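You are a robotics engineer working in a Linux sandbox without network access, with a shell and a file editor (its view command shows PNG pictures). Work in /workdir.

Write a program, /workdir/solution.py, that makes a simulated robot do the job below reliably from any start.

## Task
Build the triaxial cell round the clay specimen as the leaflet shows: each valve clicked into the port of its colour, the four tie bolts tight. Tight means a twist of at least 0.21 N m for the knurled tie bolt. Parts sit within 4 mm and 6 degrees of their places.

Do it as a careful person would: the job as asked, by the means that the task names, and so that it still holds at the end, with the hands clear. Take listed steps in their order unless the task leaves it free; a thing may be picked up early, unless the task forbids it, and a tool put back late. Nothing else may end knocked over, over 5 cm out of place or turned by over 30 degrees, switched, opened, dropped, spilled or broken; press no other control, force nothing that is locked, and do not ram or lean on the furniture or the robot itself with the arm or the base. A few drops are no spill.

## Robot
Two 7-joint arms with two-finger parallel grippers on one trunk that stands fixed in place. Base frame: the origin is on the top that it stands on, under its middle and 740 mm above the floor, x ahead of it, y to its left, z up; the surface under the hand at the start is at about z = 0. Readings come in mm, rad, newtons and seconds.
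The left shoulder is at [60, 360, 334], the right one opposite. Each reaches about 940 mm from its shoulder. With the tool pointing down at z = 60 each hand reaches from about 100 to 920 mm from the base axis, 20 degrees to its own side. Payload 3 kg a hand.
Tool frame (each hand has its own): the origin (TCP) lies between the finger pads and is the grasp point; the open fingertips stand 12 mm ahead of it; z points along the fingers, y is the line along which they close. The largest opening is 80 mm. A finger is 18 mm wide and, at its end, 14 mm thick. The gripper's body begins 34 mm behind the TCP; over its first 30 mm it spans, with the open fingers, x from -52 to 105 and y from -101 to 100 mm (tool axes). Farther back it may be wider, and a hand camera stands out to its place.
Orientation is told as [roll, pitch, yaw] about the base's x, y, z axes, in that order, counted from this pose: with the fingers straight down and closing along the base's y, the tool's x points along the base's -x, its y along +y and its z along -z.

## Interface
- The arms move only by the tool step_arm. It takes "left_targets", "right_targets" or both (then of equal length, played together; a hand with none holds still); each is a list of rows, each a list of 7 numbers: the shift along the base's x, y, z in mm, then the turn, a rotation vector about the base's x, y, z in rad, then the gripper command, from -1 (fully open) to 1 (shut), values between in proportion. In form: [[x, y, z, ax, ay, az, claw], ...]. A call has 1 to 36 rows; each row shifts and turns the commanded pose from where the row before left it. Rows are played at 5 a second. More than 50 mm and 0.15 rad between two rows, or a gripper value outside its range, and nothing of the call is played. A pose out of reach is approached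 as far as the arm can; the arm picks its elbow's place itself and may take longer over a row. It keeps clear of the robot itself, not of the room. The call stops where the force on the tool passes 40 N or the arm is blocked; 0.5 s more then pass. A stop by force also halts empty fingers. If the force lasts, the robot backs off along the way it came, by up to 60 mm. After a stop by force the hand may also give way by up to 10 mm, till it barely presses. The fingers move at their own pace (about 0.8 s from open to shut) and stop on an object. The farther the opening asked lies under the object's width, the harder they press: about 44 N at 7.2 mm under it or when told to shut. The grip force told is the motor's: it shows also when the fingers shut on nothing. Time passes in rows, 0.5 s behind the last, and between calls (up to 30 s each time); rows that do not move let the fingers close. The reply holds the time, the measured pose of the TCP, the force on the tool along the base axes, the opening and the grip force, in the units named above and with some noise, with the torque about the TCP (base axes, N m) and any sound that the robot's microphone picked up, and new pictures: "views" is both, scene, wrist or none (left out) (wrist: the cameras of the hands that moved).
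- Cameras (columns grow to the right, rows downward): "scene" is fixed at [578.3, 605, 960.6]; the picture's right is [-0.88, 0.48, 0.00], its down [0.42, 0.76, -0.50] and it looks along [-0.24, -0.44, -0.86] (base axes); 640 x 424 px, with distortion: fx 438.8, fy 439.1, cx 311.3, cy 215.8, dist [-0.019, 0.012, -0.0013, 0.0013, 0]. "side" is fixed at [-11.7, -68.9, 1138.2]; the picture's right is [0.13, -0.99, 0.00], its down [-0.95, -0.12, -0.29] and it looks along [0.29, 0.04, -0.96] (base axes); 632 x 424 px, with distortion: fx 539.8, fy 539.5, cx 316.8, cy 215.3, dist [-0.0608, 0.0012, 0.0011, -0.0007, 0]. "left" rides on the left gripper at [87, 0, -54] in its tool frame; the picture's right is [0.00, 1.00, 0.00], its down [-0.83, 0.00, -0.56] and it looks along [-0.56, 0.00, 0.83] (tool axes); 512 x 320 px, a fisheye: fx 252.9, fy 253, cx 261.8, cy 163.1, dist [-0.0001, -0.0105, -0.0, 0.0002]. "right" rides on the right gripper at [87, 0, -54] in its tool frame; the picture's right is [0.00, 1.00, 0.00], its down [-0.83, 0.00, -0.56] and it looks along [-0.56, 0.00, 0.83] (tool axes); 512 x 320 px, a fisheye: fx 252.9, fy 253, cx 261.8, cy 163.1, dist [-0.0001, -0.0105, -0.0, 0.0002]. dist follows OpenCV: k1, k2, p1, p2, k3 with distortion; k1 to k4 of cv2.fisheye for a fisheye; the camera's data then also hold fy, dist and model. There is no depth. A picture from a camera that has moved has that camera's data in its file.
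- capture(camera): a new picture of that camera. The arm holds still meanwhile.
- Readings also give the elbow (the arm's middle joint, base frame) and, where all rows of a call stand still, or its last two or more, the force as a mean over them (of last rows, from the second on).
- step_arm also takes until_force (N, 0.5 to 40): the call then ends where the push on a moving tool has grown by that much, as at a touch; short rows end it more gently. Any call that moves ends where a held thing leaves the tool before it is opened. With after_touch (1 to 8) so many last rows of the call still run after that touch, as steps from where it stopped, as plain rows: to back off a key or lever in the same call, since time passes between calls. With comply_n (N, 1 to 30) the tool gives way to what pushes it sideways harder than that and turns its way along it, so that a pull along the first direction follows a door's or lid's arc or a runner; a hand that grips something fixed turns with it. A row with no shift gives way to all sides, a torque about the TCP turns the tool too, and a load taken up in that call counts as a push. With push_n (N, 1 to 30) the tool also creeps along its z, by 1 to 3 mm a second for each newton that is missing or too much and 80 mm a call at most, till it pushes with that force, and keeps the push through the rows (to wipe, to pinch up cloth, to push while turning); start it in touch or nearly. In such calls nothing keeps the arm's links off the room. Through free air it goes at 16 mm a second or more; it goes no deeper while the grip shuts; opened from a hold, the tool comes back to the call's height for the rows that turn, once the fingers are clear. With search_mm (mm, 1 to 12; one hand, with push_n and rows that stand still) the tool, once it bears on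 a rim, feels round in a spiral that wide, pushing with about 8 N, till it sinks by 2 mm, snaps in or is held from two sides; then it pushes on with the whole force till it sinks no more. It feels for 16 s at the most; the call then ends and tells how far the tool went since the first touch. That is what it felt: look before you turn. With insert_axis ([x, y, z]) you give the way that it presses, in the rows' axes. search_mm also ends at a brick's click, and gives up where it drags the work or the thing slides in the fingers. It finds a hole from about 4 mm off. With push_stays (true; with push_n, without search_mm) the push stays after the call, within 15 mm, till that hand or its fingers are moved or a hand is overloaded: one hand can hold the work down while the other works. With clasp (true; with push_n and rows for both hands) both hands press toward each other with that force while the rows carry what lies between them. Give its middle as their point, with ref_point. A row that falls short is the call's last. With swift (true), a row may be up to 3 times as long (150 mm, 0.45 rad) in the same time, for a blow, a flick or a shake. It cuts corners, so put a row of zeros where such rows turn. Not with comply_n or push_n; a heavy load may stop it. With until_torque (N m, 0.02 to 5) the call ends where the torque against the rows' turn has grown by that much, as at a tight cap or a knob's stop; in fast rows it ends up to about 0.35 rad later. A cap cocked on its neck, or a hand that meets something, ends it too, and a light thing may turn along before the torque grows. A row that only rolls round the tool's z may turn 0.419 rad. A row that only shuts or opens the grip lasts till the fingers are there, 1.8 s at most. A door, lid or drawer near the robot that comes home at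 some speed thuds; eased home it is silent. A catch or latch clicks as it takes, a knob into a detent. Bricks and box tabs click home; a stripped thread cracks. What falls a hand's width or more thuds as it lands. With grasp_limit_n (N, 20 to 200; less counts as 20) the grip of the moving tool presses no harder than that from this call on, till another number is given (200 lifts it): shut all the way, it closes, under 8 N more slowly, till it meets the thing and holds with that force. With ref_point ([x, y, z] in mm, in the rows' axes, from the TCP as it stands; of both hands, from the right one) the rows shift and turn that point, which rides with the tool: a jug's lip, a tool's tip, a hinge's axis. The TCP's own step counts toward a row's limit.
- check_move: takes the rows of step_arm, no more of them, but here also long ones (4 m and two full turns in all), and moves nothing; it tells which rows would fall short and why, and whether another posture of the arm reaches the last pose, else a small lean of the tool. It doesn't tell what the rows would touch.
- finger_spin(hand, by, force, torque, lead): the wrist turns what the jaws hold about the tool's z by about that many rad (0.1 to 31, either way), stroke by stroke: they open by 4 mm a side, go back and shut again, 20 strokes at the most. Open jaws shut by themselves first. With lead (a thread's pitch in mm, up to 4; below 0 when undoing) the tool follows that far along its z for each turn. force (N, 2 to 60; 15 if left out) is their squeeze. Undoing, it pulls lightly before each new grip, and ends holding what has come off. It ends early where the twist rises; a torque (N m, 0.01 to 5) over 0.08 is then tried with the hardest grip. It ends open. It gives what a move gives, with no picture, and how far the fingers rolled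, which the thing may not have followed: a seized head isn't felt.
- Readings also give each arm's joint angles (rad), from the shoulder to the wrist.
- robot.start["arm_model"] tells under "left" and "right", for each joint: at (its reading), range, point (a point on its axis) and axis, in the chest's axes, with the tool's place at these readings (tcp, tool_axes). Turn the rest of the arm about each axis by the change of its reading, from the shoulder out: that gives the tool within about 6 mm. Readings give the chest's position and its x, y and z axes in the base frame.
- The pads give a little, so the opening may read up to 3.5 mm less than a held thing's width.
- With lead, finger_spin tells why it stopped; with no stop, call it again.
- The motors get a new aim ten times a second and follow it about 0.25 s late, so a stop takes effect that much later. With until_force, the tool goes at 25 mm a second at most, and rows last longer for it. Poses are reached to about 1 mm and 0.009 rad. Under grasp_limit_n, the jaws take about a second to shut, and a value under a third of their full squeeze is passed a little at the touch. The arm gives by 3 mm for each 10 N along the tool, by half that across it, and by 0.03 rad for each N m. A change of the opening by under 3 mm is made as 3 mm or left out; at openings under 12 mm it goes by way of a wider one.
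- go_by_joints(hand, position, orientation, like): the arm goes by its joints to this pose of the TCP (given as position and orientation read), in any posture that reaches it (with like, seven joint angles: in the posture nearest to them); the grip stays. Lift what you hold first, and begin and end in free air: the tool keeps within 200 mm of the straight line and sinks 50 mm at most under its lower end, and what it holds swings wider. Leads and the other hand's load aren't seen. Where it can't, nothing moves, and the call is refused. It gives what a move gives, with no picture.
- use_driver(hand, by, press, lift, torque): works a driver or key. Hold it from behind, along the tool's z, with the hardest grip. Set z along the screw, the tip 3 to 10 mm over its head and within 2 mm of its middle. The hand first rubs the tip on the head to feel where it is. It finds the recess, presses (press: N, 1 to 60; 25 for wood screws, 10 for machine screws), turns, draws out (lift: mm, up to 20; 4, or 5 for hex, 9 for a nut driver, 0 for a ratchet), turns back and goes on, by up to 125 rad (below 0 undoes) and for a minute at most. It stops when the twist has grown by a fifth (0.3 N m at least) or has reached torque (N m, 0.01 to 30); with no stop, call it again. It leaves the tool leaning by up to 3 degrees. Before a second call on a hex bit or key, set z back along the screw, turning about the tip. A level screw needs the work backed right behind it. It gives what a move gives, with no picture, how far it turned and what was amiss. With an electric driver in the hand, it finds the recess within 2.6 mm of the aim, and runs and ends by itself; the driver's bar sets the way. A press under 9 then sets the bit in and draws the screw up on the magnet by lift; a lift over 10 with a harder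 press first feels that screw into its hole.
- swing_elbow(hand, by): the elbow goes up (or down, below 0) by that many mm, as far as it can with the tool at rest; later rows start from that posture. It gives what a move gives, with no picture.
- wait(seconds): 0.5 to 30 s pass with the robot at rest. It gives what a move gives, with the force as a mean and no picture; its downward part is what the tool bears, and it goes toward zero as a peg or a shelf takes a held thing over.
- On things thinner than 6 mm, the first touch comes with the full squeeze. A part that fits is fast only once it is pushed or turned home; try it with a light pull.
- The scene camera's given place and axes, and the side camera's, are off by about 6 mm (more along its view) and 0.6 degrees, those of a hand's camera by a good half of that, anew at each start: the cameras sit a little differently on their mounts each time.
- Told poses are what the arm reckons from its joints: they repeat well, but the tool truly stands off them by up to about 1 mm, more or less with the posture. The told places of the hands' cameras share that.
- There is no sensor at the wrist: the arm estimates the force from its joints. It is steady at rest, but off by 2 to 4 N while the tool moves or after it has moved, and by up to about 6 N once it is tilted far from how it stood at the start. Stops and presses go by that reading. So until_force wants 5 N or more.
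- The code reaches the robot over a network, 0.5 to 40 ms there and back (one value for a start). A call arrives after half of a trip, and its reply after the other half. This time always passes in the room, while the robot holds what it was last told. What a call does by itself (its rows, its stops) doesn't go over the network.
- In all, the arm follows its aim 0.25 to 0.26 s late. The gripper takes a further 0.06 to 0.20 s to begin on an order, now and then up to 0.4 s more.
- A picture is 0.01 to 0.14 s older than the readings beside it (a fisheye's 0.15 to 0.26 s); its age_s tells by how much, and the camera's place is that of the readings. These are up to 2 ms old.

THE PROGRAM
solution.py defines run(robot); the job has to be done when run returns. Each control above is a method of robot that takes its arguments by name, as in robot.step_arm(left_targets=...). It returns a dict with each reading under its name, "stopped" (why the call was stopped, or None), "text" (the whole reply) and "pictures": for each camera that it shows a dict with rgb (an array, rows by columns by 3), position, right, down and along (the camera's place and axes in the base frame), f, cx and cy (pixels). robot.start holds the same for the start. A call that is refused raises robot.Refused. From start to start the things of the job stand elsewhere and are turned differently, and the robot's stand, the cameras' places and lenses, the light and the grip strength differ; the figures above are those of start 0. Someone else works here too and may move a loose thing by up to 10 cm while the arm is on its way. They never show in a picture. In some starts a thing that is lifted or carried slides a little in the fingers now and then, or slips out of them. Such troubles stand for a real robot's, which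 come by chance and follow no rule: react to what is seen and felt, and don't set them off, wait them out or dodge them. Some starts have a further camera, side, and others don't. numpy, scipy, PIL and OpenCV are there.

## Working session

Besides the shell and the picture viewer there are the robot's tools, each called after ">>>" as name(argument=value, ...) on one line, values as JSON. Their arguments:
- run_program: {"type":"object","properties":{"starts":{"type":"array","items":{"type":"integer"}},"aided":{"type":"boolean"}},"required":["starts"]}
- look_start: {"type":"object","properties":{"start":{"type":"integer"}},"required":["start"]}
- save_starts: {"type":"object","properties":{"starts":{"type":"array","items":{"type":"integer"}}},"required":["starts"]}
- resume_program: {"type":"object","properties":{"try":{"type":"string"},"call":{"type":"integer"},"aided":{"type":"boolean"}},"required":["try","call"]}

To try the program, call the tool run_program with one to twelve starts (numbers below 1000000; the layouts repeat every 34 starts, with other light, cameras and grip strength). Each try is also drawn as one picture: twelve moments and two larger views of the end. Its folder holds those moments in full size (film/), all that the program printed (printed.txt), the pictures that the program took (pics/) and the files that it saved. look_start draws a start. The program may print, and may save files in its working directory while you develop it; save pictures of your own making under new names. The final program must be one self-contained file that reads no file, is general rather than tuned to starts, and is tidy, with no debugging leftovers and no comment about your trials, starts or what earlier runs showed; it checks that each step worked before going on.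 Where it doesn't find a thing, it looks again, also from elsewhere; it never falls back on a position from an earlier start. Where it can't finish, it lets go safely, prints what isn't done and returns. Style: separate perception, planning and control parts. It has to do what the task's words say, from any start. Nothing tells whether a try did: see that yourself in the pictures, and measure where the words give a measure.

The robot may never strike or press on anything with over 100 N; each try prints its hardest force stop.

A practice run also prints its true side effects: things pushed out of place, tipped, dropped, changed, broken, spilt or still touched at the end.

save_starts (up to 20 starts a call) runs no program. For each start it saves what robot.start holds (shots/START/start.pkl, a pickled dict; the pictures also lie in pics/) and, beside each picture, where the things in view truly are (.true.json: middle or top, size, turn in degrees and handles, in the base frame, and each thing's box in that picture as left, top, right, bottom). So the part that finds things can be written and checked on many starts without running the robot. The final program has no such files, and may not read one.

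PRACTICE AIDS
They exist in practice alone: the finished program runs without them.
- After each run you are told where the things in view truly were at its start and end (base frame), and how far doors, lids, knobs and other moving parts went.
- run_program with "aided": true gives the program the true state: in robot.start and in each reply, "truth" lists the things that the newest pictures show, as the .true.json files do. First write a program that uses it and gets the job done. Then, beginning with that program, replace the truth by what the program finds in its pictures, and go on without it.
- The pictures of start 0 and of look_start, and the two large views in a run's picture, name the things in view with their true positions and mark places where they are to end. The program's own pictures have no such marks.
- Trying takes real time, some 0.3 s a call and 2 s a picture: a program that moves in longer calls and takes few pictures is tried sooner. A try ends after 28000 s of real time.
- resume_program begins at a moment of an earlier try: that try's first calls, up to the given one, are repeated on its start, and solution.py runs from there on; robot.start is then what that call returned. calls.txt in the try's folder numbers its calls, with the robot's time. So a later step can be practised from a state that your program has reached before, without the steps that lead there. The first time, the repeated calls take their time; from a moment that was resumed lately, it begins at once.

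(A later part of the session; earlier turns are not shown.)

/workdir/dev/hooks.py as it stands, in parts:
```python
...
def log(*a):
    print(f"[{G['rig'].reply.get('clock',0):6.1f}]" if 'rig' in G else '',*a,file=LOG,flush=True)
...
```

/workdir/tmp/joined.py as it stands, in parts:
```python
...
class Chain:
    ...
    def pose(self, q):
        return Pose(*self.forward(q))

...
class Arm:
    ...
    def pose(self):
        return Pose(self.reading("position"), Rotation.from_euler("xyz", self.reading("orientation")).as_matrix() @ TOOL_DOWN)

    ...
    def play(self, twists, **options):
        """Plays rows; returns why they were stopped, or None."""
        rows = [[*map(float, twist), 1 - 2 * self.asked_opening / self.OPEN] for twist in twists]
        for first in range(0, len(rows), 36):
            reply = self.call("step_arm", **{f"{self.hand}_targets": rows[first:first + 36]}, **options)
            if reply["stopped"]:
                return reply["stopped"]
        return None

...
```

>>> run_program(starts=[9,14,15,16,17,18,19,20], aided=true)

```text
start 9: the program ran to its end; ended at 2104 s after 1594 calls; force stops 2, the hardest at 65 N; side effects: none; picture: runs/031_start9/film.png
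truly, at the start (base frame, mm): cell base middle [266.0, 143.0, 22.0], turned -83.0 degrees; porous stone middle [327.0, 366.0, 20.0], turned -106.0 degrees; porous stone middle [308.0, 298.0, 20.0], turned -106.0 degrees; clay specimen middle [439.0, -68.0, 38.0], turned 151.0 degrees; specimen top cap middle [264.0, 565.0, 11.0], turned -122.0 degrees; seal ring middle [354.0, 457.0, 20.0], turned -106.0 degrees; clear chamber middle [548.0, 450.0, 70.0], turned 97.0 degrees; top plate middle [455.0, 129.0, 23.0], turned -6.0 degrees; loading piston middle [354.0, -224.0, 64.0], turned -81.0 degrees; piston anvil middle [279.0, -214.0, 11.0], turned 124.0 degrees; red valve middle [505.0, -118.0, 9.0], turned 3.0 degrees; blue valve middle [159.0, -261.0, 9.0], turned -101.0 degrees; green valve middle [174.0, -144.0, 9.0], turned -98.0 degrees; yellow valve middle [373.0, -32.0, 9.0], turned -66.0 degrees; knurled tie bolt middle [403.0, -215.0, 102.0], turned -81.0 degrees; knurled tie bolt middle [453.0, -207.0, 102.0], turned -81.0 degrees
truly, at the end (base frame, mm): cell base middle [266.0, 141.0, 22.0], turned -84.0 degrees; clay specimen middle [291.0, 144.0, 88.0], turned -166.0 degrees; seal ring middle [290.0, 143.0, 24.0], turned -167.0 degrees; clear chamber middle [290.0, 144.0, 97.0], turned 62.0 degrees; top plate middle [290.0, 144.0, 184.0], turned 6.0 degrees; loading piston middle [289.0, 144.0, 206.0], turned -19.0 degrees; piston anvil middle [289.0, 144.0, 263.0], turned -175.0 degrees; red valve middle [193.0, 191.0, 35.0], turned -17.0 degrees; blue valve middle [197.0, 154.0, 36.0], turned -47.0 degrees; green valve middle [200.0, 116.0, 35.0], turned 179.0 degrees; knurled tie bolt middle [250.0, 95.0, 107.0], turned -114.0 degrees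; knurled tie bolt middle [242.0, 183.0, 107.0], turned 28.0 degrees; knurled tie bolt middle [330.0, 192.0, 107.0], turned -77.0 degrees; knurled tie bolt middle [338.0, 104.0, 107.0], turned -38.0 degrees

start 14: the program ran to its end; ended at 1580 s after 1228 calls; force stops 3, the hardest at 71 N; side effects: none; picture: runs/031_start14/film.png
truly, at the start (base frame, mm): cell base middle [327.0, 165.0, 22.0], turned -97.0 degrees; porous stone middle [259.0, 429.0, 20.0], turned -71.0 degrees; porous stone middle [281.0, 363.0, 20.0], turned -71.0 degrees; clay specimen middle [417.0, 314.0, 38.0], turned -91.0 degrees; specimen top cap middle [480.0, 58.0, 11.0], turned 62.0 degrees; seal ring middle [228.0, 519.0, 20.0], turned -71.0 degrees; clear chamber middle [503.0, 484.0, 70.0], turned -129.0 degrees; top plate middle [403.0, -99.0, 23.0], turned -7.0 degrees; loading piston middle [161.0, -231.0, 64.0], turned -107.0 degrees; piston anvil middle [163.0, 140.0, 11.0], turned 69.0 degrees; red valve middle [222.0, -25.0, 9.0], turned 142.0 degrees; blue valve middle [309.0, 24.0, 9.0], turned -5.0 degrees; green valve middle [158.0, 92.0, 9.0], turned 163.0 degrees; yellow valve middle [500.0, 125.0, 9.0], turned -21.0 degrees; knurled tie bolt middle [209.0, -245.0, 102.0], turned -107.0 degrees; knurled tie bolt middle [257.0, -259.0, 102.0], turned -107.0 degrees
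truly, at the end (base frame, mm): cell base middle [409.0, 37.0, 22.0], turned -42.0 degrees; seal ring middle [426.0, 55.0, 25.0], turned 29.0 degrees; clear chamber middle [425.0, 55.0, 97.0], turned -88.0 degrees; top plate middle [425.0, 54.0, 184.0], turned 48.0 degrees; loading piston middle [161.0, -231.0, 64.0], turned -107.0 degrees; piston anvil middle [163.0, 140.0, 11.0], turned 69.0 degrees; red valve middle [321.0, 24.0, 35.0], turned -89.0 degrees; blue valve middle [350.0, -1.0, 35.0], turned -94.0 degrees; green valve middle [379.0, -27.0, 35.0], turned 56.0 degrees; yellow valve middle [407.0, -51.0, 35.0], turned -75.0 degrees; knurled tie bolt middle [421.0, 117.0, 115.0], turned -50.0 degrees; knurled tie bolt middle [487.0, 59.0, 108.0], turned -91.0 degrees; knurled tie bolt middle [431.0, -13.0, 117.0], turned 36.0 degrees; knurled tie bolt middle [363.0, 52.0, 108.0], turned -93.0 degrees

start 15: the program ran to its end; ended at 1842 s after 1377 calls; force stops 1, the hardest at 40 N; side effects: none; picture: runs/031_start15/film.png
truly, at the start (base frame, mm): cell base middle [308.0, 159.0, 22.0], turned 171.0 degrees; porous stone middle [203.0, 385.0, 20.0], turned -99.0 degrees; porous stone middle [192.0, 316.0, 20.0], turned -99.0 degrees; clay specimen middle [107.0, 209.0, 38.0], turned -79.0 degrees; specimen top cap middle [449.0, 385.0, 11.0], turned -64.0 degrees; seal ring middle [219.0, 478.0, 20.0], turned -99.0 degrees; clear chamber middle [458.0, 572.0, 70.0], turned -57.0 degrees; top plate middle [374.0, -33.0, 23.0], turned -176.0 degrees; loading piston middle [245.0, -220.0, 64.0], turned -90.0 degrees; piston anvil middle [365.0, -132.0, 11.0], turned -137.0 degrees; red valve middle [446.0, -276.0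, 9.0], turned 7.0 degrees; blue valve middle [516.0, 63.0, 9.0], turned -6.0 degrees; green valve middle [169.0, -88.0, 9.0], turned 107.0 degrees; yellow valve middle [182.0, 80.0, 9.0], turned -65.0 degrees; knurled tie bolt middle [295.0, -220.0, 102.0], turned -90.0 degrees; knurled tie bolt middle [345.0, -220.0, 102.0], turned -90.0 degrees
truly, at the end (base frame, mm): cell base middle [307.0, 161.0, 22.0], turned 169.0 degrees; clay specimen middle [304.0, 138.0, 88.0], turned -35.0 degrees; seal ring middle [303.0, 138.0, 24.0], turned -176.0 degrees; clear chamber middle [302.0, 138.0, 97.0], turned -89.0 degrees; top plate middle [302.0, 138.0, 184.0], turned -101.0 degrees; loading piston middle [302.0, 138.0, 206.0], turned -31.0 degrees; piston anvil middle [301.0, 139.0, 263.0], turned -107.0 degrees; red valve middle [375.0, 217.0, 35.0], turned -166.0 degrees; blue valve middle [338.0, 224.0, 35.0], turned -168.0 degrees; green valve middle [301.0, 231.0, 35.0], turned -166.0 degrees; yellow valve middle [263.0, 238.0, 35.0], turned -1.0 degrees; knurled tie bolt middle [354.0, 172.0, 107.0], turned -98.0 degrees; knurled tie bolt middle [251.0, 102.0, 107.0], turned -30.0 degrees; knurled tie bolt middle [267.0, 189.0, 107.0], turned -168.0 degrees; knurled tie bolt middle [337.0, 86.0, 107.0], turned -99.0 degrees

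start 16: the program ran to its end; ended at 1817 s after 1361 calls; force stops 0; side effects: none; picture: runs/031_start16/film.png
truly, at the start (base frame, mm): cell base middle [338.0, 91.0, 22.0], turned -2.0 degrees; porous stone middle [255.0, 344.0, 20.0], turned -101.0 degrees; porous stone middle [242.0, 275.0, 20.0], turned -101.0 degrees; clay specimen middle [161.0, 162.0, 38.0], turned 19.0 degrees; specimen top cap middle [385.0, 279.0, 11.0], turned 30.0 degrees; seal ring middle [274.0, 437.0, 20.0], turned -101.0 degrees; clear chamber middle [451.0, 457.0, 70.0], turned -91.0 degrees; top plate middle [370.0, -122.0, 23.0], turned -77.0 degrees; loading piston middle [336.0, -269.0, 64.0], turned -110.0 degrees; piston anvil middle [214.0, 39.0, 11.0], turned 49.0 degrees; red valve middle [452.0, 99.0, 9.0], turned -14.0 degrees; blue valve middle [195.0, -268.0, 9.0], turned -62.0 degrees; green valve middle [532.0, -199.0, 9.0], turned -75.0 degrees; yellow valve middle [226.0, 183.0, 9.0], turned -122.0 degrees; knurled tie bolt middle [383.0, -286.0, 102.0], turned -110.0 degrees; knurled tie bolt middle [430.0, -304.0, 102.0], turned -110.0 degrees
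truly, at the end (base frame, mm): cell base middle [337.0, 91.0, 22.0], turned -4.0 degrees; porous stone middle [339.0, 117.0, 47.0], turned 17.0 degrees; clay specimen middle [338.0, 115.0, 88.0], turned -88.0 degrees; seal ring middle [338.0, 115.0, 24.0], turned -149.0 degrees; clear chamber middle [339.0, 115.0, 97.0], turned -168.0 degrees; top plate middle [339.0, 114.0, 184.0], turned -4.0 degrees; loading piston middle [339.0, 114.0, 206.0], turned -65.0 degrees; piston anvil middle [340.0, 114.0, 269.0], turned 79.0 degrees; red valve middle [275.0, 27.0, 35.0], turned -170.0 degrees; blue valve middle [313.0, 25.0, 35.0], turned 178.0 degrees; green valve middle [351.0, 22.0, 35.0], turned -152.0 degrees; yellow valve middle [389.0, 19.0, 35.0], turned 168.0 degrees; knurled tie bolt middle [385.0, 156.0, 107.0], turned -81.0 degrees; knurled tie bolt middle [297.0, 162.0, 107.0], turned -99.0 degrees; knurled tie bolt middle [379.0, 68.0, 107.0], turned -148.0 degrees; knurled tie bolt middle [291.0, 74.0, 107.0], turned 172.0 degrees

start 17: the program ran to its end; ended at 1366 s after 1025 calls; force stops 0; side effects: none; picture: runs/031_start17/film.png
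truly, at the start (base frame, mm): cell base middle [351.0, 127.0, 22.0], turned -92.0 degrees; porous stone middle [283.0, 384.0, 20.0], turned -90.0 degrees; porous stone middle [284.0, 314.0, 20.0], turned -90.0 degrees; clay specimen middle [371.0, 414.0, 38.0], turned 87.0 degrees; specimen top cap middle [437.0, 295.0, 11.0], turned 43.0 degrees; seal ring middle [283.0, 479.0, 20.0], turned -90.0 degrees; clear chamber middle [322.0, 627.0, 70.0], turned 39.0 degrees; top plate middle [368.0, -69.0, 23.0], turned 23.0 degrees; loading piston middle [246.0, -280.0, 64.0], turned -80.0 degrees; piston anvil middle [99.0, -40.0, 11.0], turned 134.0 degrees; red valve middle [430.0, -313.0, 9.0], turned -24.0 degrees; blue valve middle [167.0, 17.0, 9.0], turned 175.0 degrees; green valve middle [500.0, -50.0, 9.0], turned 65.0 degrees; yellow valve middle [190.0, 212.0, 9.0], turned 179.0 degrees; knurled tie bolt middle [295.0, -271.0, 102.0], turned -80.0 degrees; knurled tie bolt middle [344.0, -262.0, 102.0], turned -80.0 degrees
truly, at the end (base frame, mm): cell base middle [351.0, 130.0, 22.0], turned -92.0 degrees; clay specimen middle [375.0, 130.0, 88.0], turned 72.0 degrees; seal ring middle [375.0, 129.0, 25.0], turned 120.0 degrees; clear chamber middle [376.0, 130.0, 97.0], turned -37.0 degrees; top plate middle [374.0, 130.0, 187.0], turned 89.0 degrees; loading piston middle [246.0, -280.0, 64.0], turned -80.0 degrees; piston anvil middle [99.0, -40.0, 11.0], turned 134.0 degrees; red valve middle [285.0, 189.0, 35.0], turned 12.0 degrees; blue valve middle [284.0, 151.0, 35.0], turned -75.0 degrees; green valve middle [283.0, 113.0, 35.0], turned -142.0 degrees; yellow valve middle [282.0, 75.0, 35.0], turned 166.0 degrees; knurled tie bolt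 middle [331.0, 85.0, 118.0], turned -46.0 degrees; knurled tie bolt middle [333.0, 174.0, 107.0], turned 22.0 degrees; knurled tie bolt middle [420.0, 82.0, 118.0], turned -78.0 degrees; knurled tie bolt middle [420.0, 172.0, 115.0], turned -91.0 degrees

start 18: the program ran to its end; ended at 1050 s after 761 calls; force stops 0; side effects: none; picture: runs/031_start18/film.png
truly, at the start (base frame, mm): cell base middle [363.0, 175.0, 22.0], turned -87.0 degrees; porous stone middle [232.0, 383.0, 20.0], turned -103.0 degrees; porous stone middle [216.0, 315.0, 20.0], turned -103.0 degrees; clay specimen middle [183.0, 97.0, 38.0], turned -27.0 degrees; specimen top cap middle [454.0, 396.0, 11.0], turned -48.0 degrees; seal ring middle [254.0, 475.0, 20.0], turned -103.0 degrees; clear chamber middle [498.0, 563.0, 70.0], turned -150.0 degrees; top plate middle [402.0, -70.0, 23.0], turned -170.0 degrees; loading piston middle [294.0, -231.0, 64.0], turned -80.0 degrees; piston anvil middle [340.0, 52.0, 11.0], turned 67.0 degrees; red valve middle [449.0, 31.0, 9.0], turned -74.0 degrees; blue valve middle [255.0, -307.0, 9.0], turned 72.0 degrees; green valve middle [174.0, -184.0, 9.0], turned -154.0 degrees; yellow valve middle [156.0, 149.0, 9.0], turned -135.0 degrees; knurled tie bolt middle [343.0, -222.0, 102.0], turned -80.0 degrees; knurled tie bolt middle [393.0, -213.0, 102.0], turned -80.0 degrees
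truly, at the end (base frame, mm): cell base middle [363.0, 175.0, 22.0], turned -87.0 degrees; clay specimen middle [387.0, 177.0, 88.0], turned -42.0 degrees; seal ring middle [386.0, 176.0, 25.0], turned -149.0 degrees; clear chamber middle [387.0, 177.0, 97.0], turned -167.0 degrees; top plate middle [386.0, 177.0, 184.0], turned -177.0 degrees; loading piston middle [294.0, -231.0, 64.0], turned -80.0 degrees; piston anvil middle [340.0, 52.0, 11.0], turned 67.0 degrees; red valve middle [292.0, 228.0, 35.0], turned 44.0 degrees; blue valve middle [294.0, 190.0, 35.0], turned 45.0 degrees; green valve middle [296.0, 152.0, 35.0], turned -104.0 degrees; yellow valve middle [299.0, 114.0, 35.0], turned -135.0 degrees; knurled tie bolt middle [343.0, -222.0, 102.0], turned -80.0 degrees; knurled tie bolt middle [324.0, -127.0, 9.0], turned -53.0 degrees; knurled tie bolt middle [432.0, 136.0, 115.0], turned -64.0 degrees; knurled tie bolt middle [341.0, 218.0, 115.0], turned -96.0 degrees

start 19: the program ran to its end; ended at 1795 s after 1349 calls; force stops 0; side effects: none; picture: runs/031_start19/film.png
truly, at the start (base frame, mm): cell base middle [331.0, 32.0, 22.0], turned -88.0 degrees; porous stone middle [283.0, 294.0, 20.0], turned -73.0 degrees; porous stone middle [304.0, 227.0, 20.0], turned -73.0 degrees; clay specimen middle [454.0, 183.0, 38.0], turned -12.0 degrees; specimen top cap middle [417.0, -106.0, 11.0], turned -92.0 degrees; seal ring middle [255.0, 385.0, 20.0], turned -73.0 degrees; clear chamber middle [501.0, 339.0, 70.0], turned -84.0 degrees; top plate middle [119.0, 133.0, 23.0], turned -1.0 degrees; loading piston middle [313.0, -281.0, 64.0], turned -95.0 degrees; piston anvil middle [404.0, -177.0, 11.0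], turned -165.0 degrees; red valve middle [185.0, -324.0, 9.0], turned -129.0 degrees; blue valve middle [165.0, -160.0, 9.0], turned -89.0 degrees; green valve middle [239.0, -420.0, 9.0], turned -91.0 degrees; yellow valve middle [295.0, -189.0, 9.0], turned 111.0 degrees; knurled tie bolt middle [363.0, -285.0, 102.0], turned -95.0 degrees; knurled tie bolt middle [412.0, -289.0, 102.0], turned -95.0 degrees
truly, at the end (base frame, mm): cell base middle [326.0, 33.0, 22.0], turned -89.0 degrees; seal ring middle [350.0, 34.0, 24.0], turned -59.0 degrees; clear chamber middle [350.0, 33.0, 97.0], turned -117.0 degrees; top plate middle [349.0, 34.0, 184.0], turned 1.0 degrees; loading piston middle [349.0, 34.0, 206.0], turned -48.0 degrees; piston anvil middle [349.0, 34.0, 263.0], turned -150.0 degrees; red valve middle [258.0, 90.0, 36.0], turned 16.0 degrees; blue valve middle [258.0, 52.0, 35.0], turned -136.0 degrees; green valve middle [259.0, 14.0, 35.0], turned -108.0 degrees; yellow valve middle [259.0, -24.0, 35.0], turned 133.0 degrees; knurled tie bolt middle [306.0, 77.0, 107.0], turned -136.0 degrees; knurled tie bolt middle [307.0, -11.0, 107.0], turned -100.0 degrees; knurled tie bolt middle [394.0, 78.0, 107.0], turned -97.0 degrees; knurled tie bolt middle [395.0, -10.0, 107.0], turned -126.0 degrees

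start 20: the program ran to its end; ended at 1929 s after 1451 calls; force stops 0; side effects: none; picture: runs/031_start20/film.png
truly, at the start (base frame, mm): cell base middle [300.0, -159.0, 22.0], turned -92.0 degrees; porous stone middle [306.0, 136.0, 20.0], turned -97.0 degrees; porous stone middle [297.0, 67.0, 20.0], turned -97.0 degrees; clay specimen middle [155.0, 1.0, 38.0], turned -145.0 degrees; specimen top cap middle [423.0, 135.0, 11.0], turned -37.0 degrees; seal ring middle [318.0, 230.0, 20.0], turned -97.0 degrees; clear chamber middle [502.0, 276.0, 70.0], turned -106.0 degrees; top plate middle [416.0, -346.0, 23.0], turned -86.0 degrees; loading piston middle [205.0, -584.0, 64.0], turned -75.0 degrees; piston anvil middle [299.0, -385.0, 11.0], turned -7.0 degrees; red valve middle [360.0, -468.0, 9.0], turned -25.0 degrees; blue valve middle [175.0, -145.0, 9.0], turned -155.0 degrees; green valve middle [478.0, -584.0, 9.0], turned -122.0 degrees; yellow valve middle [474.0, -174.0, 9.0], turned 64.0 degrees; knurled tie bolt middle [253.0, -571.0, 102.0], turned -75.0 degrees; knurled tie bolt middle [302.0, -558.0, 102.0], turned -75.0 degrees
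truly, at the end (base frame, mm): cell base middle [298.0, -155.0, 22.0], turned -96.0 degrees; clay specimen middle [323.0, -157.0, 88.0], turned -164.0 degrees; seal ring middle [322.0, -157.0, 24.0], turned -100.0 degrees; clear chamber middle [322.0, -157.0, 97.0], turned -140.0 degrees; top plate middle [321.0, -158.0, 184.0], turned -96.0 degrees; loading piston middle [321.0, -157.0, 206.0], turned -46.0 degrees; piston anvil middle [321.0, -158.0, 262.0], turned 129.0 degrees; red valve middle [236.0, -92.0, 35.0], turned 176.0 degrees; blue valve middle [232.0, -129.0, 35.0], turned 41.0 degrees; green valve middle [228.0, -167.0, 35.0], turned -139.0 degrees; yellow valve middle [225.0, -205.0, 35.0], turned -75.0 degrees; knurled tie bolt middle [283.0, -109.0, 107.0], turned -153.0 degrees; knurled tie bolt middle [361.0, -206.0, 107.0], turned -68.0 degrees; knurled tie bolt middle [274.0, -197.0, 107.0], turned -119.0 degrees; knurled tie bolt middle [370.0, -118.0, 107.0], turned -87.0 degrees; bolt stand middle [301.0, -558.0, 25.0], turned -75.0 degrees
```

```bash
cd /workdir; cat > dev/sum.sh <<'E'
#!/bin/bash
for d in /workdir/runs/$1_start${2:-*}; do echo "--- $(basename $d) $(grep -E '\] real' $d/log.txt)"; grep -E '>> |Error|Budget' $d/log.txt | sed 's/; the commanded pose.*//; s/Trouble: //; s/ >> / /' | cut -c1-${W:-130} | head -${N:-14}; done
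E
chmod +x dev/sum.sh; dev/sum.sh 031
```

```text
--- 031_start14 [1579.5] real 2069 cpu 183
[1027.2] the bolt 3 does not find its way in.
[1525.5] the bolt 3 does not find its way in.
[1530.2] the right arm was stopped on its way: stopped (right hand): the force on the tool passed its limit at 71 N (the readings 
[1566.4] no hand has room to turn the bolt 3.
[1571.2] no hand has room to turn the bolt 3.
[1571.2] Not done: tightening, piston, anvil
--- 031_start15 [1842.0] real 2408 cpu 177
[1836.9] The cell is built.
--- 031_start16 [1817.3] real 2392 cpu 157
[1810.2] The cell is built.
--- 031_start17 [1365.6] real 1724 cpu 164
[1234.2] the bolt 1 turns and turns without getting tight.
[1267.0] the plate is not where it was.
[1296.5] the plate is not where it was.
[1327.0] the plate is not where it was.
[1357.4] the plate is not where it was.
[1357.4] Not done: tightening, piston, anvil
--- 031_start18 [1049.9] real 1249 cpu 159
[ 887.5] the right hand was stopped: stopped in row 4 (right hand): the held thing left the tool
[1010.4] the left arm was stopped on its way: stopped (left hand): the held thing left the tool
[1033.2] no hand has room at the bolt 3.
[1037.4] no hand has room at the bolt 3.
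[1039.5] no hand has room at the bolt 3.
[1041.5] no hand has room at the bolt 3.
[1043.6] no hand has room at the bolt 3.
[1043.6] Not done: bolt 3, bolt 4, tightening, piston, anvil
--- 031_start19 [1795.0] real 2451 cpu 183
[ 372.5] the jaws shut to 0 mm on the valve red.
[ 758.8] the jaws shut to 0 mm on the cap.
[1787.5] The cell is built.
--- 031_start20 [1929.1] real 2517 cpu 201
[ 557.7] the left hand was stopped: stopped in row 4 (left hand): the held thing left the tool
[ 940.9] the right hand was stopped: stopped in row 5 (right hand): the held thing left the tool
[1029.4] the right hand was stopped: stopped in row 4 (right hand): the held thing left the tool
[1922.8] The cell is built.
--- 031_start9 [2103.8] real 2699 cpu 215
[ 297.7] the valve green has left the hand.
[ 502.6] the right hand was stopped: stopped in row 4 (right hand): the held thing left the tool
[ 876.9] the stone 2 sits 3.1 mm off.
[1185.2] the right hand was stopped: stopped in row 4 (right hand): the held thing left the tool
[2096.5] The cell is built.
```

```bash
cd /workdir; f() { grep -v -E "best_for_either [lr]|grasp_limit" $1 | sed 's/step_arm //; s/the force on the tool/F/g' | cut -c1-${2:-190}; }; echo 16; f runs/031_start16/log.txt | sed -n '/== fit_piston/,$p'; echo 19;  f runs/031_start19/log.txt | sed -n '/== fit_anvil/,$p' | tail -12
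```

```text
16
[1727.8] == fit_piston piston
[1727.8]    best_for_either ('piston', 'left cost 0.7 own 0.0')
[1727.8]    best_for_either ('piston', 'left cost 0.7 own 0.0')
[1741.4]    around piston #118 q0.84 n67 moved [-0.6 -0.9  0. ] err [ 0.6  0.2 -0.5] tilt 0.0/0
[1746.7]     {'until_force': 9} L p=[336.5, -269.1, 112.4] F=[-1.3, 0.7, -1.4] Tz=0.21 w=28.5 g=0.1 
[1754.1]    held piston #119 q0.87 n83 moved [-0.38  0.02 -0.01  0.02  0.    0.  ] err [ 0.5 -0.4  0.9] tilt 0.0/0 before err [ 0.2 -0.1  0.8] tilt 0.1/0
[1754.1]    around plate #119 q0.89 n157 moved [ 0.4 -0.1  0. ] err [0.7 0.5 0. ] tilt 0.0/0 yaw -0.3
[1754.1]    measure refit base #119 q0.98 n132 moved [-0.1  0.4  0. ] err [1.  0.8 0. ] tilt 0.0/0 yaw -0.1
[1756.2]    held piston #120 q0.89 n83 moved [-0.   -0.01 -0.    0.02  0.   -0.  ] err [0.9 0.2 0.4] tilt 0.0/0 before err [0.8 0.2 0.4] tilt 0.0/0
[1756.2]    around plate #120 q0.90 n165 moved [-0.1 -0.1  0. ] err [0.6 0.4 0. ] tilt 0.0/0 yaw -0.2
[1756.2]    measure refit base #120 q0.96 n112 moved [-0.1 -0.1  0. ] err [0.7 0.6 0. ] tilt 0.0/0 yaw -0.2
[1759.7]     {'until_force': 6.0} L p=[339.9, 114.2, 308.5] F=[-2.3, -0.8, 1.4] Tz=0.17 w=12.0 g=31.5 
[1759.7]    lower short 1.6 end off [ 0.4 -0.1  1.6] end [340.1 114.4 202.1]
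[1759.7]    dab in at [ 0.45 -0.06  0.  ]
[1761.4]     state L p=[340.7, 114.7, 293.9] F=[-2.3, -1.0, 7.7] Tz=0.13 w=12.0 g=32.0 [] [([385.0, 156.0, 107.0], -81.0), ([297.0, 162.0, 107.0], -99.0)]
[1763.3]     state L p=[338.7, 114.6, 270.4] F=[1.7, -1.4, 2.2] Tz=0.23 w=12.0 g=31.7 [] [([385.0, 156.0, 107.0], -81.0), ([297.0, 162.0, 107.0], -99.0)]
[1764.4]     state L p=[339.3, 114.6, 265.6] F=[-1.8, 0.2, 10.3] Tz=0.19 w=12.0 g=32.0 [] [([385.0, 156.0, 107.0], -81.0), ([297.0, 162.0, 107.0], -99.0)]
[1767.0]     {'until_force': 6} L p=[339.6, 114.5, 255.5] F=[0.6, -0.4, -0.7] Tz=0.07 w=12.0 g=31.8 @ 11 (left hand): touch
[1767.0]    lower short 2.1 end off [0.  0.2 2.1] end [339.8 114.8 149.1]
[1768.2]     state L p=[339.7, 114.5, 255.2] F=[0.8, -2.1, 3.2] Tz=0.08 w=12.0 g=32.3 [] [([385.0, 156.0, 107.0], -81.0), ([297.0, 162.0, 107.0], -99.0)]
[1769.1]     state L p=[339.9, 114.3, 254.8] F=[-0.4, -1.4, 8.3] Tz=0.05 w=12.0 g=31.7 [] [([385.0, 156.0, 107.0], -81.0), ([297.0, 162.0, 107.0], -99.0)]
[1773.6] == fit_anvil anvil
[1773.6]    best_for_either ('anvil', 'right cost 2.0 own 1.2')
[1773.6]    best_for_either ('anvil', 'right cost 2.0 own 1.2')
[1788.5]    around anvil #122 q0.79 n96 moved [-0.8 -0.   0. ] err [0.3 0.2 0. ] tilt 0.0/0
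[1791.6]     {'until_force': 9} R p=[214.5, 38.8, 15.9] F=[0.7, -1.1, 1.6] Tz=-0.01 w=40.6 g=0.1 
[1800.9]    held anvil #123 q0.79 n66 moved [-1.13  0.11  0.02 -0.   -1.36 -0.  ] err [-1.4  0.7 -0.4] tilt 1.0/0 before err [-0.6  0.8 -0.2] tilt 0.3/0
[1800.9]    around plate #123 q0.78 n152 moved [-0.3  0.3  0. ] err [0.3 0.7 0. ] tilt 0.0/0 yaw -0.4
[1800.9]    measure refit base #123 q0.98 n89 moved [-0.2  0.1  0. ] err [0.4 1.  0. ] tilt 0.0/0 yaw 0.2
[1804.4]    held anvil #124 q0.79 n66 moved [-0.09  0.04  0.1  -0.    0.06 -0.  ] err [-1.5  0.3 -0.7] tilt 0.5/2 before err [-1.4  0.4 -0.6] tilt 0.5/2
[1804.4]    around plate #124 q0.74 n159 moved [-0.5 -0.2  0. ] err [-0.2  0.5  0. ] tilt 0.0/0 yaw -0.1
[1804.4]    measure refit base #124 q0.97 n100 moved [ 0.4 -0.4  0. ] err [0.4 0.4 0. ] tilt 0.0/0 yaw 0.4
[1807.1]     {'until_force': 6.0} R p=[339.8, 114.6, 273.6] F=[-1.2, -0.3, 5.0] Tz=0.0 w=25.3 g=31.6 
[1807.1]    lower short 0.9 end off [-0.1  0.   0.9] end [338.7 114.5 257.4]
[1807.1]    dab in at [-0.09  0.01  0.  ]
[1810.2]    around plate #125 q0.79 n143 moved [ 0.4 -0.1  0. ] err [0.2 0.4 0. ] tilt 0.0/0 yaw -0.2
[1810.2]    measure refit base #125 q0.95 n92 moved [-0.3  0.2  0. ] err [0.5 0.6 0. ] tilt 0.0/0 yaw 0.5
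[1810.2]    around anvil #125 q0.74 n116 moved [-0.8 -0.2  0. ] err [-1.7  0.2 -1.1] tilt 0.0/2
[1810.2]    inspect anvil ok
[1810.2] >> The cell is built.
[1810.2] == recover
[1817.3] real 2392 cpu 157
19
[1779.0]    lower short 0.1 end off [-0.8 -0.3  0.1] end [348.9  33.2 256.6]
[1779.0]    dab in at [-0.77 -0.27  0.  ]
[1782.0]    around plate #127 q0.78 n155 moved [-0.2  0.   0. ] err [ 0.5 -0.5  0. ] tilt 0.0/0 yaw -0.6
[1782.0]    measure refit base #127 q0.99 n93 moved [-0.2 -0.1  0. ] err [-0.1  0.3  0. ] tilt 0.0/0 yaw -0.4
[1782.0]    around anvil #127 q0.41 n116 moved [0.4 0.2 0. ] err [ 0.1 -0.6  4.9] tilt 0.0/1
[1787.5]    around plate #128 q1.00 n63 moved [-0.7 -1.2  0. ] err [-0.2 -1.7  0. ] tilt 0.0/0 yaw -0.5
[1787.5]    measure refit base #128 q1.00 n15 moved [ 0.5 -0.   0. ] err [-0.3 -1.   0. ] tilt 0.0/0 yaw -0.4
[1787.5]    around anvil #128 q0.55 n47 moved [1.  1.5 0. ] err [ 0.1 -0.5  4.9] tilt 0.0/1
[1787.5]    inspect anvil ok
[1787.5] >> The cell is built.
[1787.5] == recover
[1795.0] real 2451 cpu 183
```

```bash
cd /workdir; f() { grep -v -E "best_for_either|grasp_limit" $1 | sed 's/step_arm //; s/the force on the tool/F/g; s/{.until_force.: 6.0}/uf/' | cut -c1-${2:-170}; }; f runs/031_start14/log.txt | sed -n '/== insert_bolt bolt 3/,/== insert_bolt bolt 4/p' | grep -v " uf " | awk 'NR<22 || NR>38' | head -70
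```

```text
[ 904.0] == insert_bolt bolt 3
[ 909.4]    around bolt 3 #98 q0.84 n94 moved [0.3 1.  0. ] err [ 96.9 -28.5  -0.5] tilt 0.0/0
[ 912.6]     {'until_force': 9} L p=[305.9, -273.9, 189.6] F=[-2.0, 0.9, -1.9] Tz=0.0 w=42.0 g=0.0 
[ 919.3]    held bolt 3 #99 q0.77 n117 moved [-6.44 -0.72  2.56  0.19  0.    0.  ] err [-88.5   4.8 192. ] tilt 0.3/0 before err [-86.4  10.9 194.6] tilt 0.1/0
[ 919.3]    around plate #99 q0.90 n156 moved [ 0.1 -0.3  0. ] err [ 0.2 -0.9  0. ] tilt 0.0/0 yaw -0.5
[ 919.3]    measure refit base #99 q1.00 n38 moved [-0.1 -0.2  0. ] err [ 1.4 -0.6  0. ] tilt 0.0/0 yaw -0.2
[ 922.3]    held bolt 3 #100 q0.80 n117 moved [-0.07 -0.2  -0.01  0.1  -0.   -0.  ] err [-87.1  10.1 167.9] tilt 0.0/0 before err [-87.1  10.1 167.9] tilt 0.1/0
[ 922.3]    around plate #100 q0.93 n170 moved [-0.3  0.1  0. ] err [-0.2 -0.8  0. ] tilt 0.0/0 yaw -0.5
[ 922.3]    measure refit base #100 q1.00 n34 moved [-0.1 -0.4  0. ] err [ 1.1 -0.7  0. ] tilt 0.0/0 yaw -0.1
[ 925.4]    lower short 7.1 end off [ 0.2 -0.6  7.1] end [301.7 122.8 176.6]
[ 930.4]    lower short 7.0 end off [-0.1 -0.6  7. ] end [301.7 123.8 176.5]
[ 934.6]    lower short 7.0 end off [-0.1  0.2  7. ] end [300.6 122.3 176.5]
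[ 938.0]    lower short 7.0 end off [0.4 0.3 7. ] end [302.3 125.5 176.5]
[ 941.4]    lower short 6.9 end off [0.5 0.1 6.9] end [301.3 124.4 176.4]
[ 946.2]    lower short 6.9 end off [ 0.1 -0.4  6.9] end [301.3 120.8 176.4]
[ 949.6]    lower short 6.6 end off [ 0.4 -0.2  6.6] end [300.6 123.5 176.1]
[ 953.9]    lower short 6.7 end off [ 0.7 -0.8  6.7] end [303.5 123.  176.2]
[ 958.8]    lower short 6.7 end off [-0.2 -0.6  6.7] end [301.7 121.2 176.2]
[ 963.5]    lower short 6.9 end off [0.4 0.5 6.9] end [303.1 124.7 176.4]
[ 968.4]    lower short 6.9 end off [-0.1  0.2  6.9] end [301.1 125.9 176.4]
[ 973.4]    lower short 6.9 end off [0.2 0.2 6.9] end [300.2 121.  176.4]
[1032.2]    around plate #101 q0.91 n165 moved [0.1 0.  0. ] err [-0.1  0.3  0. ] tilt 0.0/0 yaw -0.4
[1032.2]    measure refit base #101 q0.95 n39 moved [-0.1 -0.4  0. ] err [ 1.1 -0.6  0. ] tilt 0.0/0 yaw -0.2
[1035.7]    held bolt 3 #102 q0.79 n116 moved [-0.02  0.12 -0.   -0.02 -0.   -0.  ] err [-86.8  10.1 167.5] tilt 0.0/0 before err [-86.9  10.1 167.5] tilt 0.0/0
[1035.7]    around plate #102 q0.91 n167 moved [ 0.  -0.2  0. ] err [-0.1  0.1  0. ] tilt 0.0/0 yaw -0.4
[1035.7]    measure refit base #102 q1.00 n35 moved [-0.2 -0.4  0. ] err [ 1.1 -0.8  0. ] tilt 0.0/0 yaw -0.1
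[1039.3]    lower short 6.8 end off [ 0.4 -0.5  6.8] end [302.  122.8 176.3]
[1044.2]    lower short 6.9 end off [ 0.3 -0.3  6.9] end [301.9 123.9 176.4]
[1047.5]    lower short 6.7 end off [0.1 0.4 6.7] end [301.1 122.3 176.2]
[1051.6]    lower short 6.8 end off [ 0.1 -0.5  6.8] end [302.  124.6 176.3]
[1055.0]    lower short 6.7 end off [ 0.5 -0.2  6.7] end [301.7 120.6 176.2]
[1058.6]    lower short 6.7 end off [0.2 0.2 6.7] end [300.8 124.2 176.2]
[1062.1]    lower short 6.5 end off [0.2 0.  6.5] end [302.5 126.  176. ]
[1066.2]    lower short 6.8 end off [0.6 0.2 6.8] end [300.9 121.3 176.3]
[1071.2]    lower short 6.6 end off [-0.   0.   6.6] end [303.3 124.3 176.1]
[1074.7]    lower short 6.7 end off [-0.2 -0.3  6.7] end [299.8 122.4 176.2]
[1079.6]    lower short 6.9 end off [0.  0.3 6.9] end [302.7 122.3 176.4]
[1084.5]    lower short 6.8 end off [0.1 0.2 6.8] end [300.3 120.3 176.3]
[1089.4]    lower short 6.7 end off [ 0.3 -0.1  6.7] end [301.4 125.8 176.2]
[1094.2]    lower short 7.0 end off [ 0.2 -0.2  7. ] end [302.7 127.2 176.5]
[1097.6]    lower short 6.8 end off [ 0.3 -0.1  6.8] end [300.5 123.5 176.3]
[1102.8]    lower short -0.1 end off [-0.5 -0.3 -0.1] end [300.4 118.6 169.4]
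[1102.8]    dab in at [-1.19 -4.57 -0.01]
[1106.1]     {'until_force': 10} L p=[302.7, 129.2, 307.5] F=[-2.8, -0.8, -2.9] Tz=0.07 w=27.0 g=40.5 
[1106.1]    lower short -0.5 end off [ 0.3  0.1 -0.5] end [302.  123.5 121.3]
[1108.6]     {'until_force': 10} L p=[302.8, 129.0, 261.0] F=[-0.7, -3.2, 0.3] Tz=0.03 w=27.0 g=40.6 
[1108.6]    lower short 0.3 end off [ 0.7 -0.3  0.3] end [302.4 123.2  74.8]
[1111.1]     {'until_force': 10} L p=[302.8, 127.7, 214.4] F=[-1.6, -2.9, -2.9] Tz=0.1 w=27.0 g=40.2 
[1111.1]    lower short 0.9 end off [ 0.6 -1.5  0.9] end [302.5 122.   28.2]
[1114.9]    lower short 3.7 end off [-0.1  0.5  3.7] end [301.7 124.   21.8]
[1119.8]    lower short -0.4 end off [ 0.   0.6 -0.4] end [301.6 123.2  18. ]
[1119.8]    dab in at [-0.25 -0.3  -0.  ]
[1120.6]     {} L p=[303.2, 128.4, 203.9] F=[0.0, 1.3, -0.4] Tz=-0.01 w=38.0 g=0.0 @ 1 (left hand): F passed its limit at 40 N (the readings are from after the stop); the
[1124.7] == insert_bolt bolt 4
```

View /workdir/runs/031_start14/film.png

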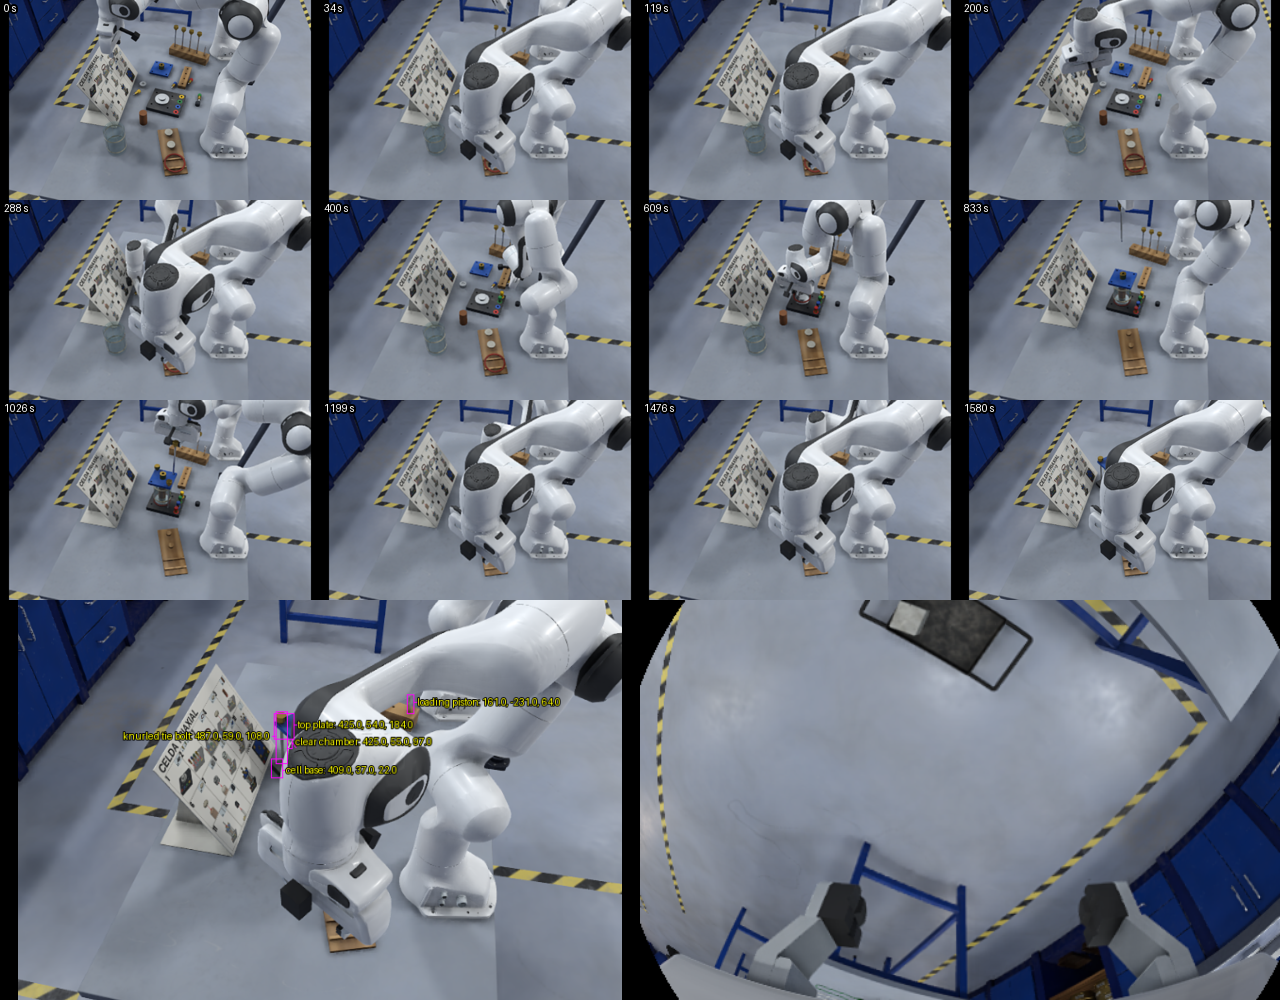

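```bash
cd /workdir; f() { grep -v -E "best_for_either|grasp_limit" $1 | sed 's/step_arm //; s/the force on the tool/F/g; s/{.until_force.: 6.0}/uf/' | cut -c1-${2:-170}; }; f runs/031_start14/log.txt | sed -n '/== run_down bolt 3/,$p' | grep -v "lower short" | awk 'NR<24 || /Trouble|==|limit|around/' | head -50; echo; grep -h "held bolt" runs/031*/log.txt | awk '{ $1=""; print}' | sed 's/err.*tilt \(.*\) before.*/ tilt \1/' | awk -F'moved' '{split($2,a,/[][ ]+/); if (a[2]*a[2]+a[4]*a[4]>4) print}'; grep -h "dab in at" runs/031*/log.txt | awk -F'[][]' '{split($4,a," "); r=sqrt(a[1]^2+a[2]^2); if(r>2) printf "%.1f ", r}'; grep -n "def measure_held" -A28 src/d3_find.py
```

```text
[1362.0] == run_down bolt 3
[1377.0]    around plate #110 q0.80 n217 moved [-0. -0.  0.] err [0.4 0.1 0. ] tilt 0.0/0 yaw -0.0
[1377.0]    measure refit base #110 q0.00 n0 moved [0. 0. 0.] err [ 0.7 -0.5  0. ] tilt 0.0/0 yaw -0.0
[1384.4]     uf R p=[301.7, 124.2, 226.2] F=[0.2, 1.0, 0.1] Tz=0.06 w=0.0 g=0.0 @ 4 (right hand): touch
[1386.3]     sound moves bolt 3 -3.9
[1386.3]    sound bolt 3 z 23.2 felt 22.9
[1390.0]     {'until_force': 9} R p=[301.8, 123.6, 207.2] F=[-1.0, 0.8, -0.5] Tz=0.12 w=38.0 g=0.0 
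[1395.6]     {'until_force': 6} R p=[303.8, 123.2, 209.2] F=[1.2, -0.1, -3.4] Tz=-0.04 w=27.6 g=40.2 
[1396.9]     uf R p=[303.9, 123.7, 207.2] F=[1.5, -0.9, 0.3] Tz=0.06 w=27.6 g=40.1 @ 4 (right hand): touch
[1396.9]    is_held_down False
[1407.0]     {'until_force': 6} R p=[301.9, 124.1, 209.6] F=[0.1, 0.9, -1.6] Tz=-0.02 w=26.8 g=40.2 
[1408.4]     uf R p=[302.4, 124.4, 207.0] F=[-0.4, 1.2, 0.8] Tz=0.11 w=26.8 g=39.9 @ 4 (right hand): touch
[1408.4]    is_held_down False
[1417.7]     {'until_force': 6} R p=[302.0, 124.0, 210.2] F=[0.2, 1.1, -2.5] Tz=-0.02 w=27.6 g=40.1 
[1419.2]     uf R p=[302.3, 124.3, 206.8] F=[-1.1, -0.3, 0.4] Tz=0.13 w=27.6 g=40.1 @ 4 (right hand): touch
[1419.2]    is_held_down False
[1429.2]     {'until_force': 6} R p=[302.5, 122.9, 208.6] F=[-0.1, 1.2, -2.0] Tz=0.0 w=27.6 g=40.2 
[1430.7]     uf R p=[302.4, 123.4, 205.6] F=[0.0, 0.2, -0.1] Tz=0.09 w=27.6 g=40.3 @ 4 (right hand): touch
[1430.7]    is_held_down False
[1433.7]     uf R p=[302.6, 123.6, 205.7] F=[-0.9, 0.3, -0.3] Tz=0.05 w=27.4 g=40.0 @ 5 (right hand): touch
[1436.8]     uf R p=[302.6, 123.7, 205.4] F=[-1.3, 0.0, -0.4] Tz=0.08 w=27.4 g=39.6 @ 5 (right hand): touch
[1440.1]     uf R p=[302.6, 124.1, 205.9] F=[-0.7, 1.2, -0.9] Tz=0.12 w=27.4 g=40.1 @ 5 (right hand): touch
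[1443.5]     uf R p=[302.7, 123.5, 205.7] F=[-2.1, 1.0, -0.1] Tz=0.14 w=27.4 g=39.3 @ 5 (right hand): touch
[1525.5] >> Trouble: the bolt 3 does not find its way in.
[1525.5] == recover
[1528.6] == run_down bolt 3
[1530.2]     go_by_joints {} R p=[435.5, 10.8, 275.3] F=[-1.2, 1.3, 0.5] Tz=0.13 w=0.0 g=31.4 stopped (right hand): F passed its limit at 71 N (the readings are from afte
[1530.2] >> Trouble: the right arm was stopped on its way: stopped (right hand): F passed its limit at 71 N (the readings are from after the stop); the commanded pose is 
[1530.2] == recover
[1533.5] == seek bolt 3
[1566.4]    around bolt 3 #111 q0.32 n181 moved [-0. -0.  0.] err [ 1.8  0.2 -6.5] tilt 0.0/0
[1566.4] == run_down bolt 3
[1566.4] >> Trouble: no hand has room to turn the bolt 3.
[1566.4] == recover
[1571.2] == run_down bolt 3
[1571.2] >> Trouble: no hand has room to turn the bolt 3.
[1571.2] == recover

 919.3] held bolt 3 #99 q0.77 n117 moved [-6.44 -0.72 2.56 0.19 0. 0. ]  tilt 0.3/0
 891.7] held bolt 3 #97 q0.92 n118 moved [-5.67 -0.85 1.94 0.16 -0. 0. ]  tilt 0.3/0
 held bolt 1 #110 q0.86 n119 moved [-5.65 -0.69 1.29 0.21 0. 0. ]  tilt 0.4/0
 held bolt 3 #122 q0.83 n118 moved [-2.2 0.48 -0.02 -0.13 -0. 0. ]  tilt 0.2/0
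4.7 4.9 2.3 2.1 2.2 2.1 4.5 150:def measure_held(view, name, held):
151-    """A part's pose in the hand that took the picture, where it may have slid or swung.
152-
153-    The swing of a long rod that hangs from the hand does not show; it is left to be felt.
154-    """
155-    tool = view.tool
156-    hangs = kind_of(name) in ("bolt", "piston") and held.axis[2] < -0.9
157-    turns = vec(0.003, 0.0 if hangs else 0.1, 0.1 if name == "plate" else 0.003)
158-    best = measure([view], name, tool * held, vec(1, 0.3, 0.15, turns), tool)
159-    if best.quality < look_of(name).least + 0.1 or norm(best.pose.p - tool(held.p)) > 2.5:
160-        for x, z, swing in itertools.product((0, -4, 4), (0, 4, 8, 12, -4), (0,) if hangs else (0, -0.15, 0.15)):
161-            fit = measure([view], name, tool * Pose([x, 0, z], turn(EY * swing)) * held, vec(3, 0.3, 4, turns), tool, 6)
162-            if fit.quality > best.quality + 0.03:
163-                best = fit
164-    return best._replace(pose=tool.inverse() * best.pose)
165-
166-
167-def calibrate(views, base):
168-    """Corrects a hand camera's mount by pictures of the base from several sides."""
169-    eye = views[0].eye
170-    spread = vec(4, 4, 4, 0.006, 0.006, 0.006, 20, 20, 0.3)
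171-    x = vec(Pose().twist_to(eye.correction), 0, 0, 0)
172-
173-    def posed(x):
174-        return Pose().nudged(x[:6]), base.nudged(vec(x[6:8], 0, 0, 0, x[8]))
175-
176-    def residuals(x):
177-        correction, pose = posed(x)
178-        return np.concatenate([misfit(m, pose, m.view.told * correction) for m in found])
```

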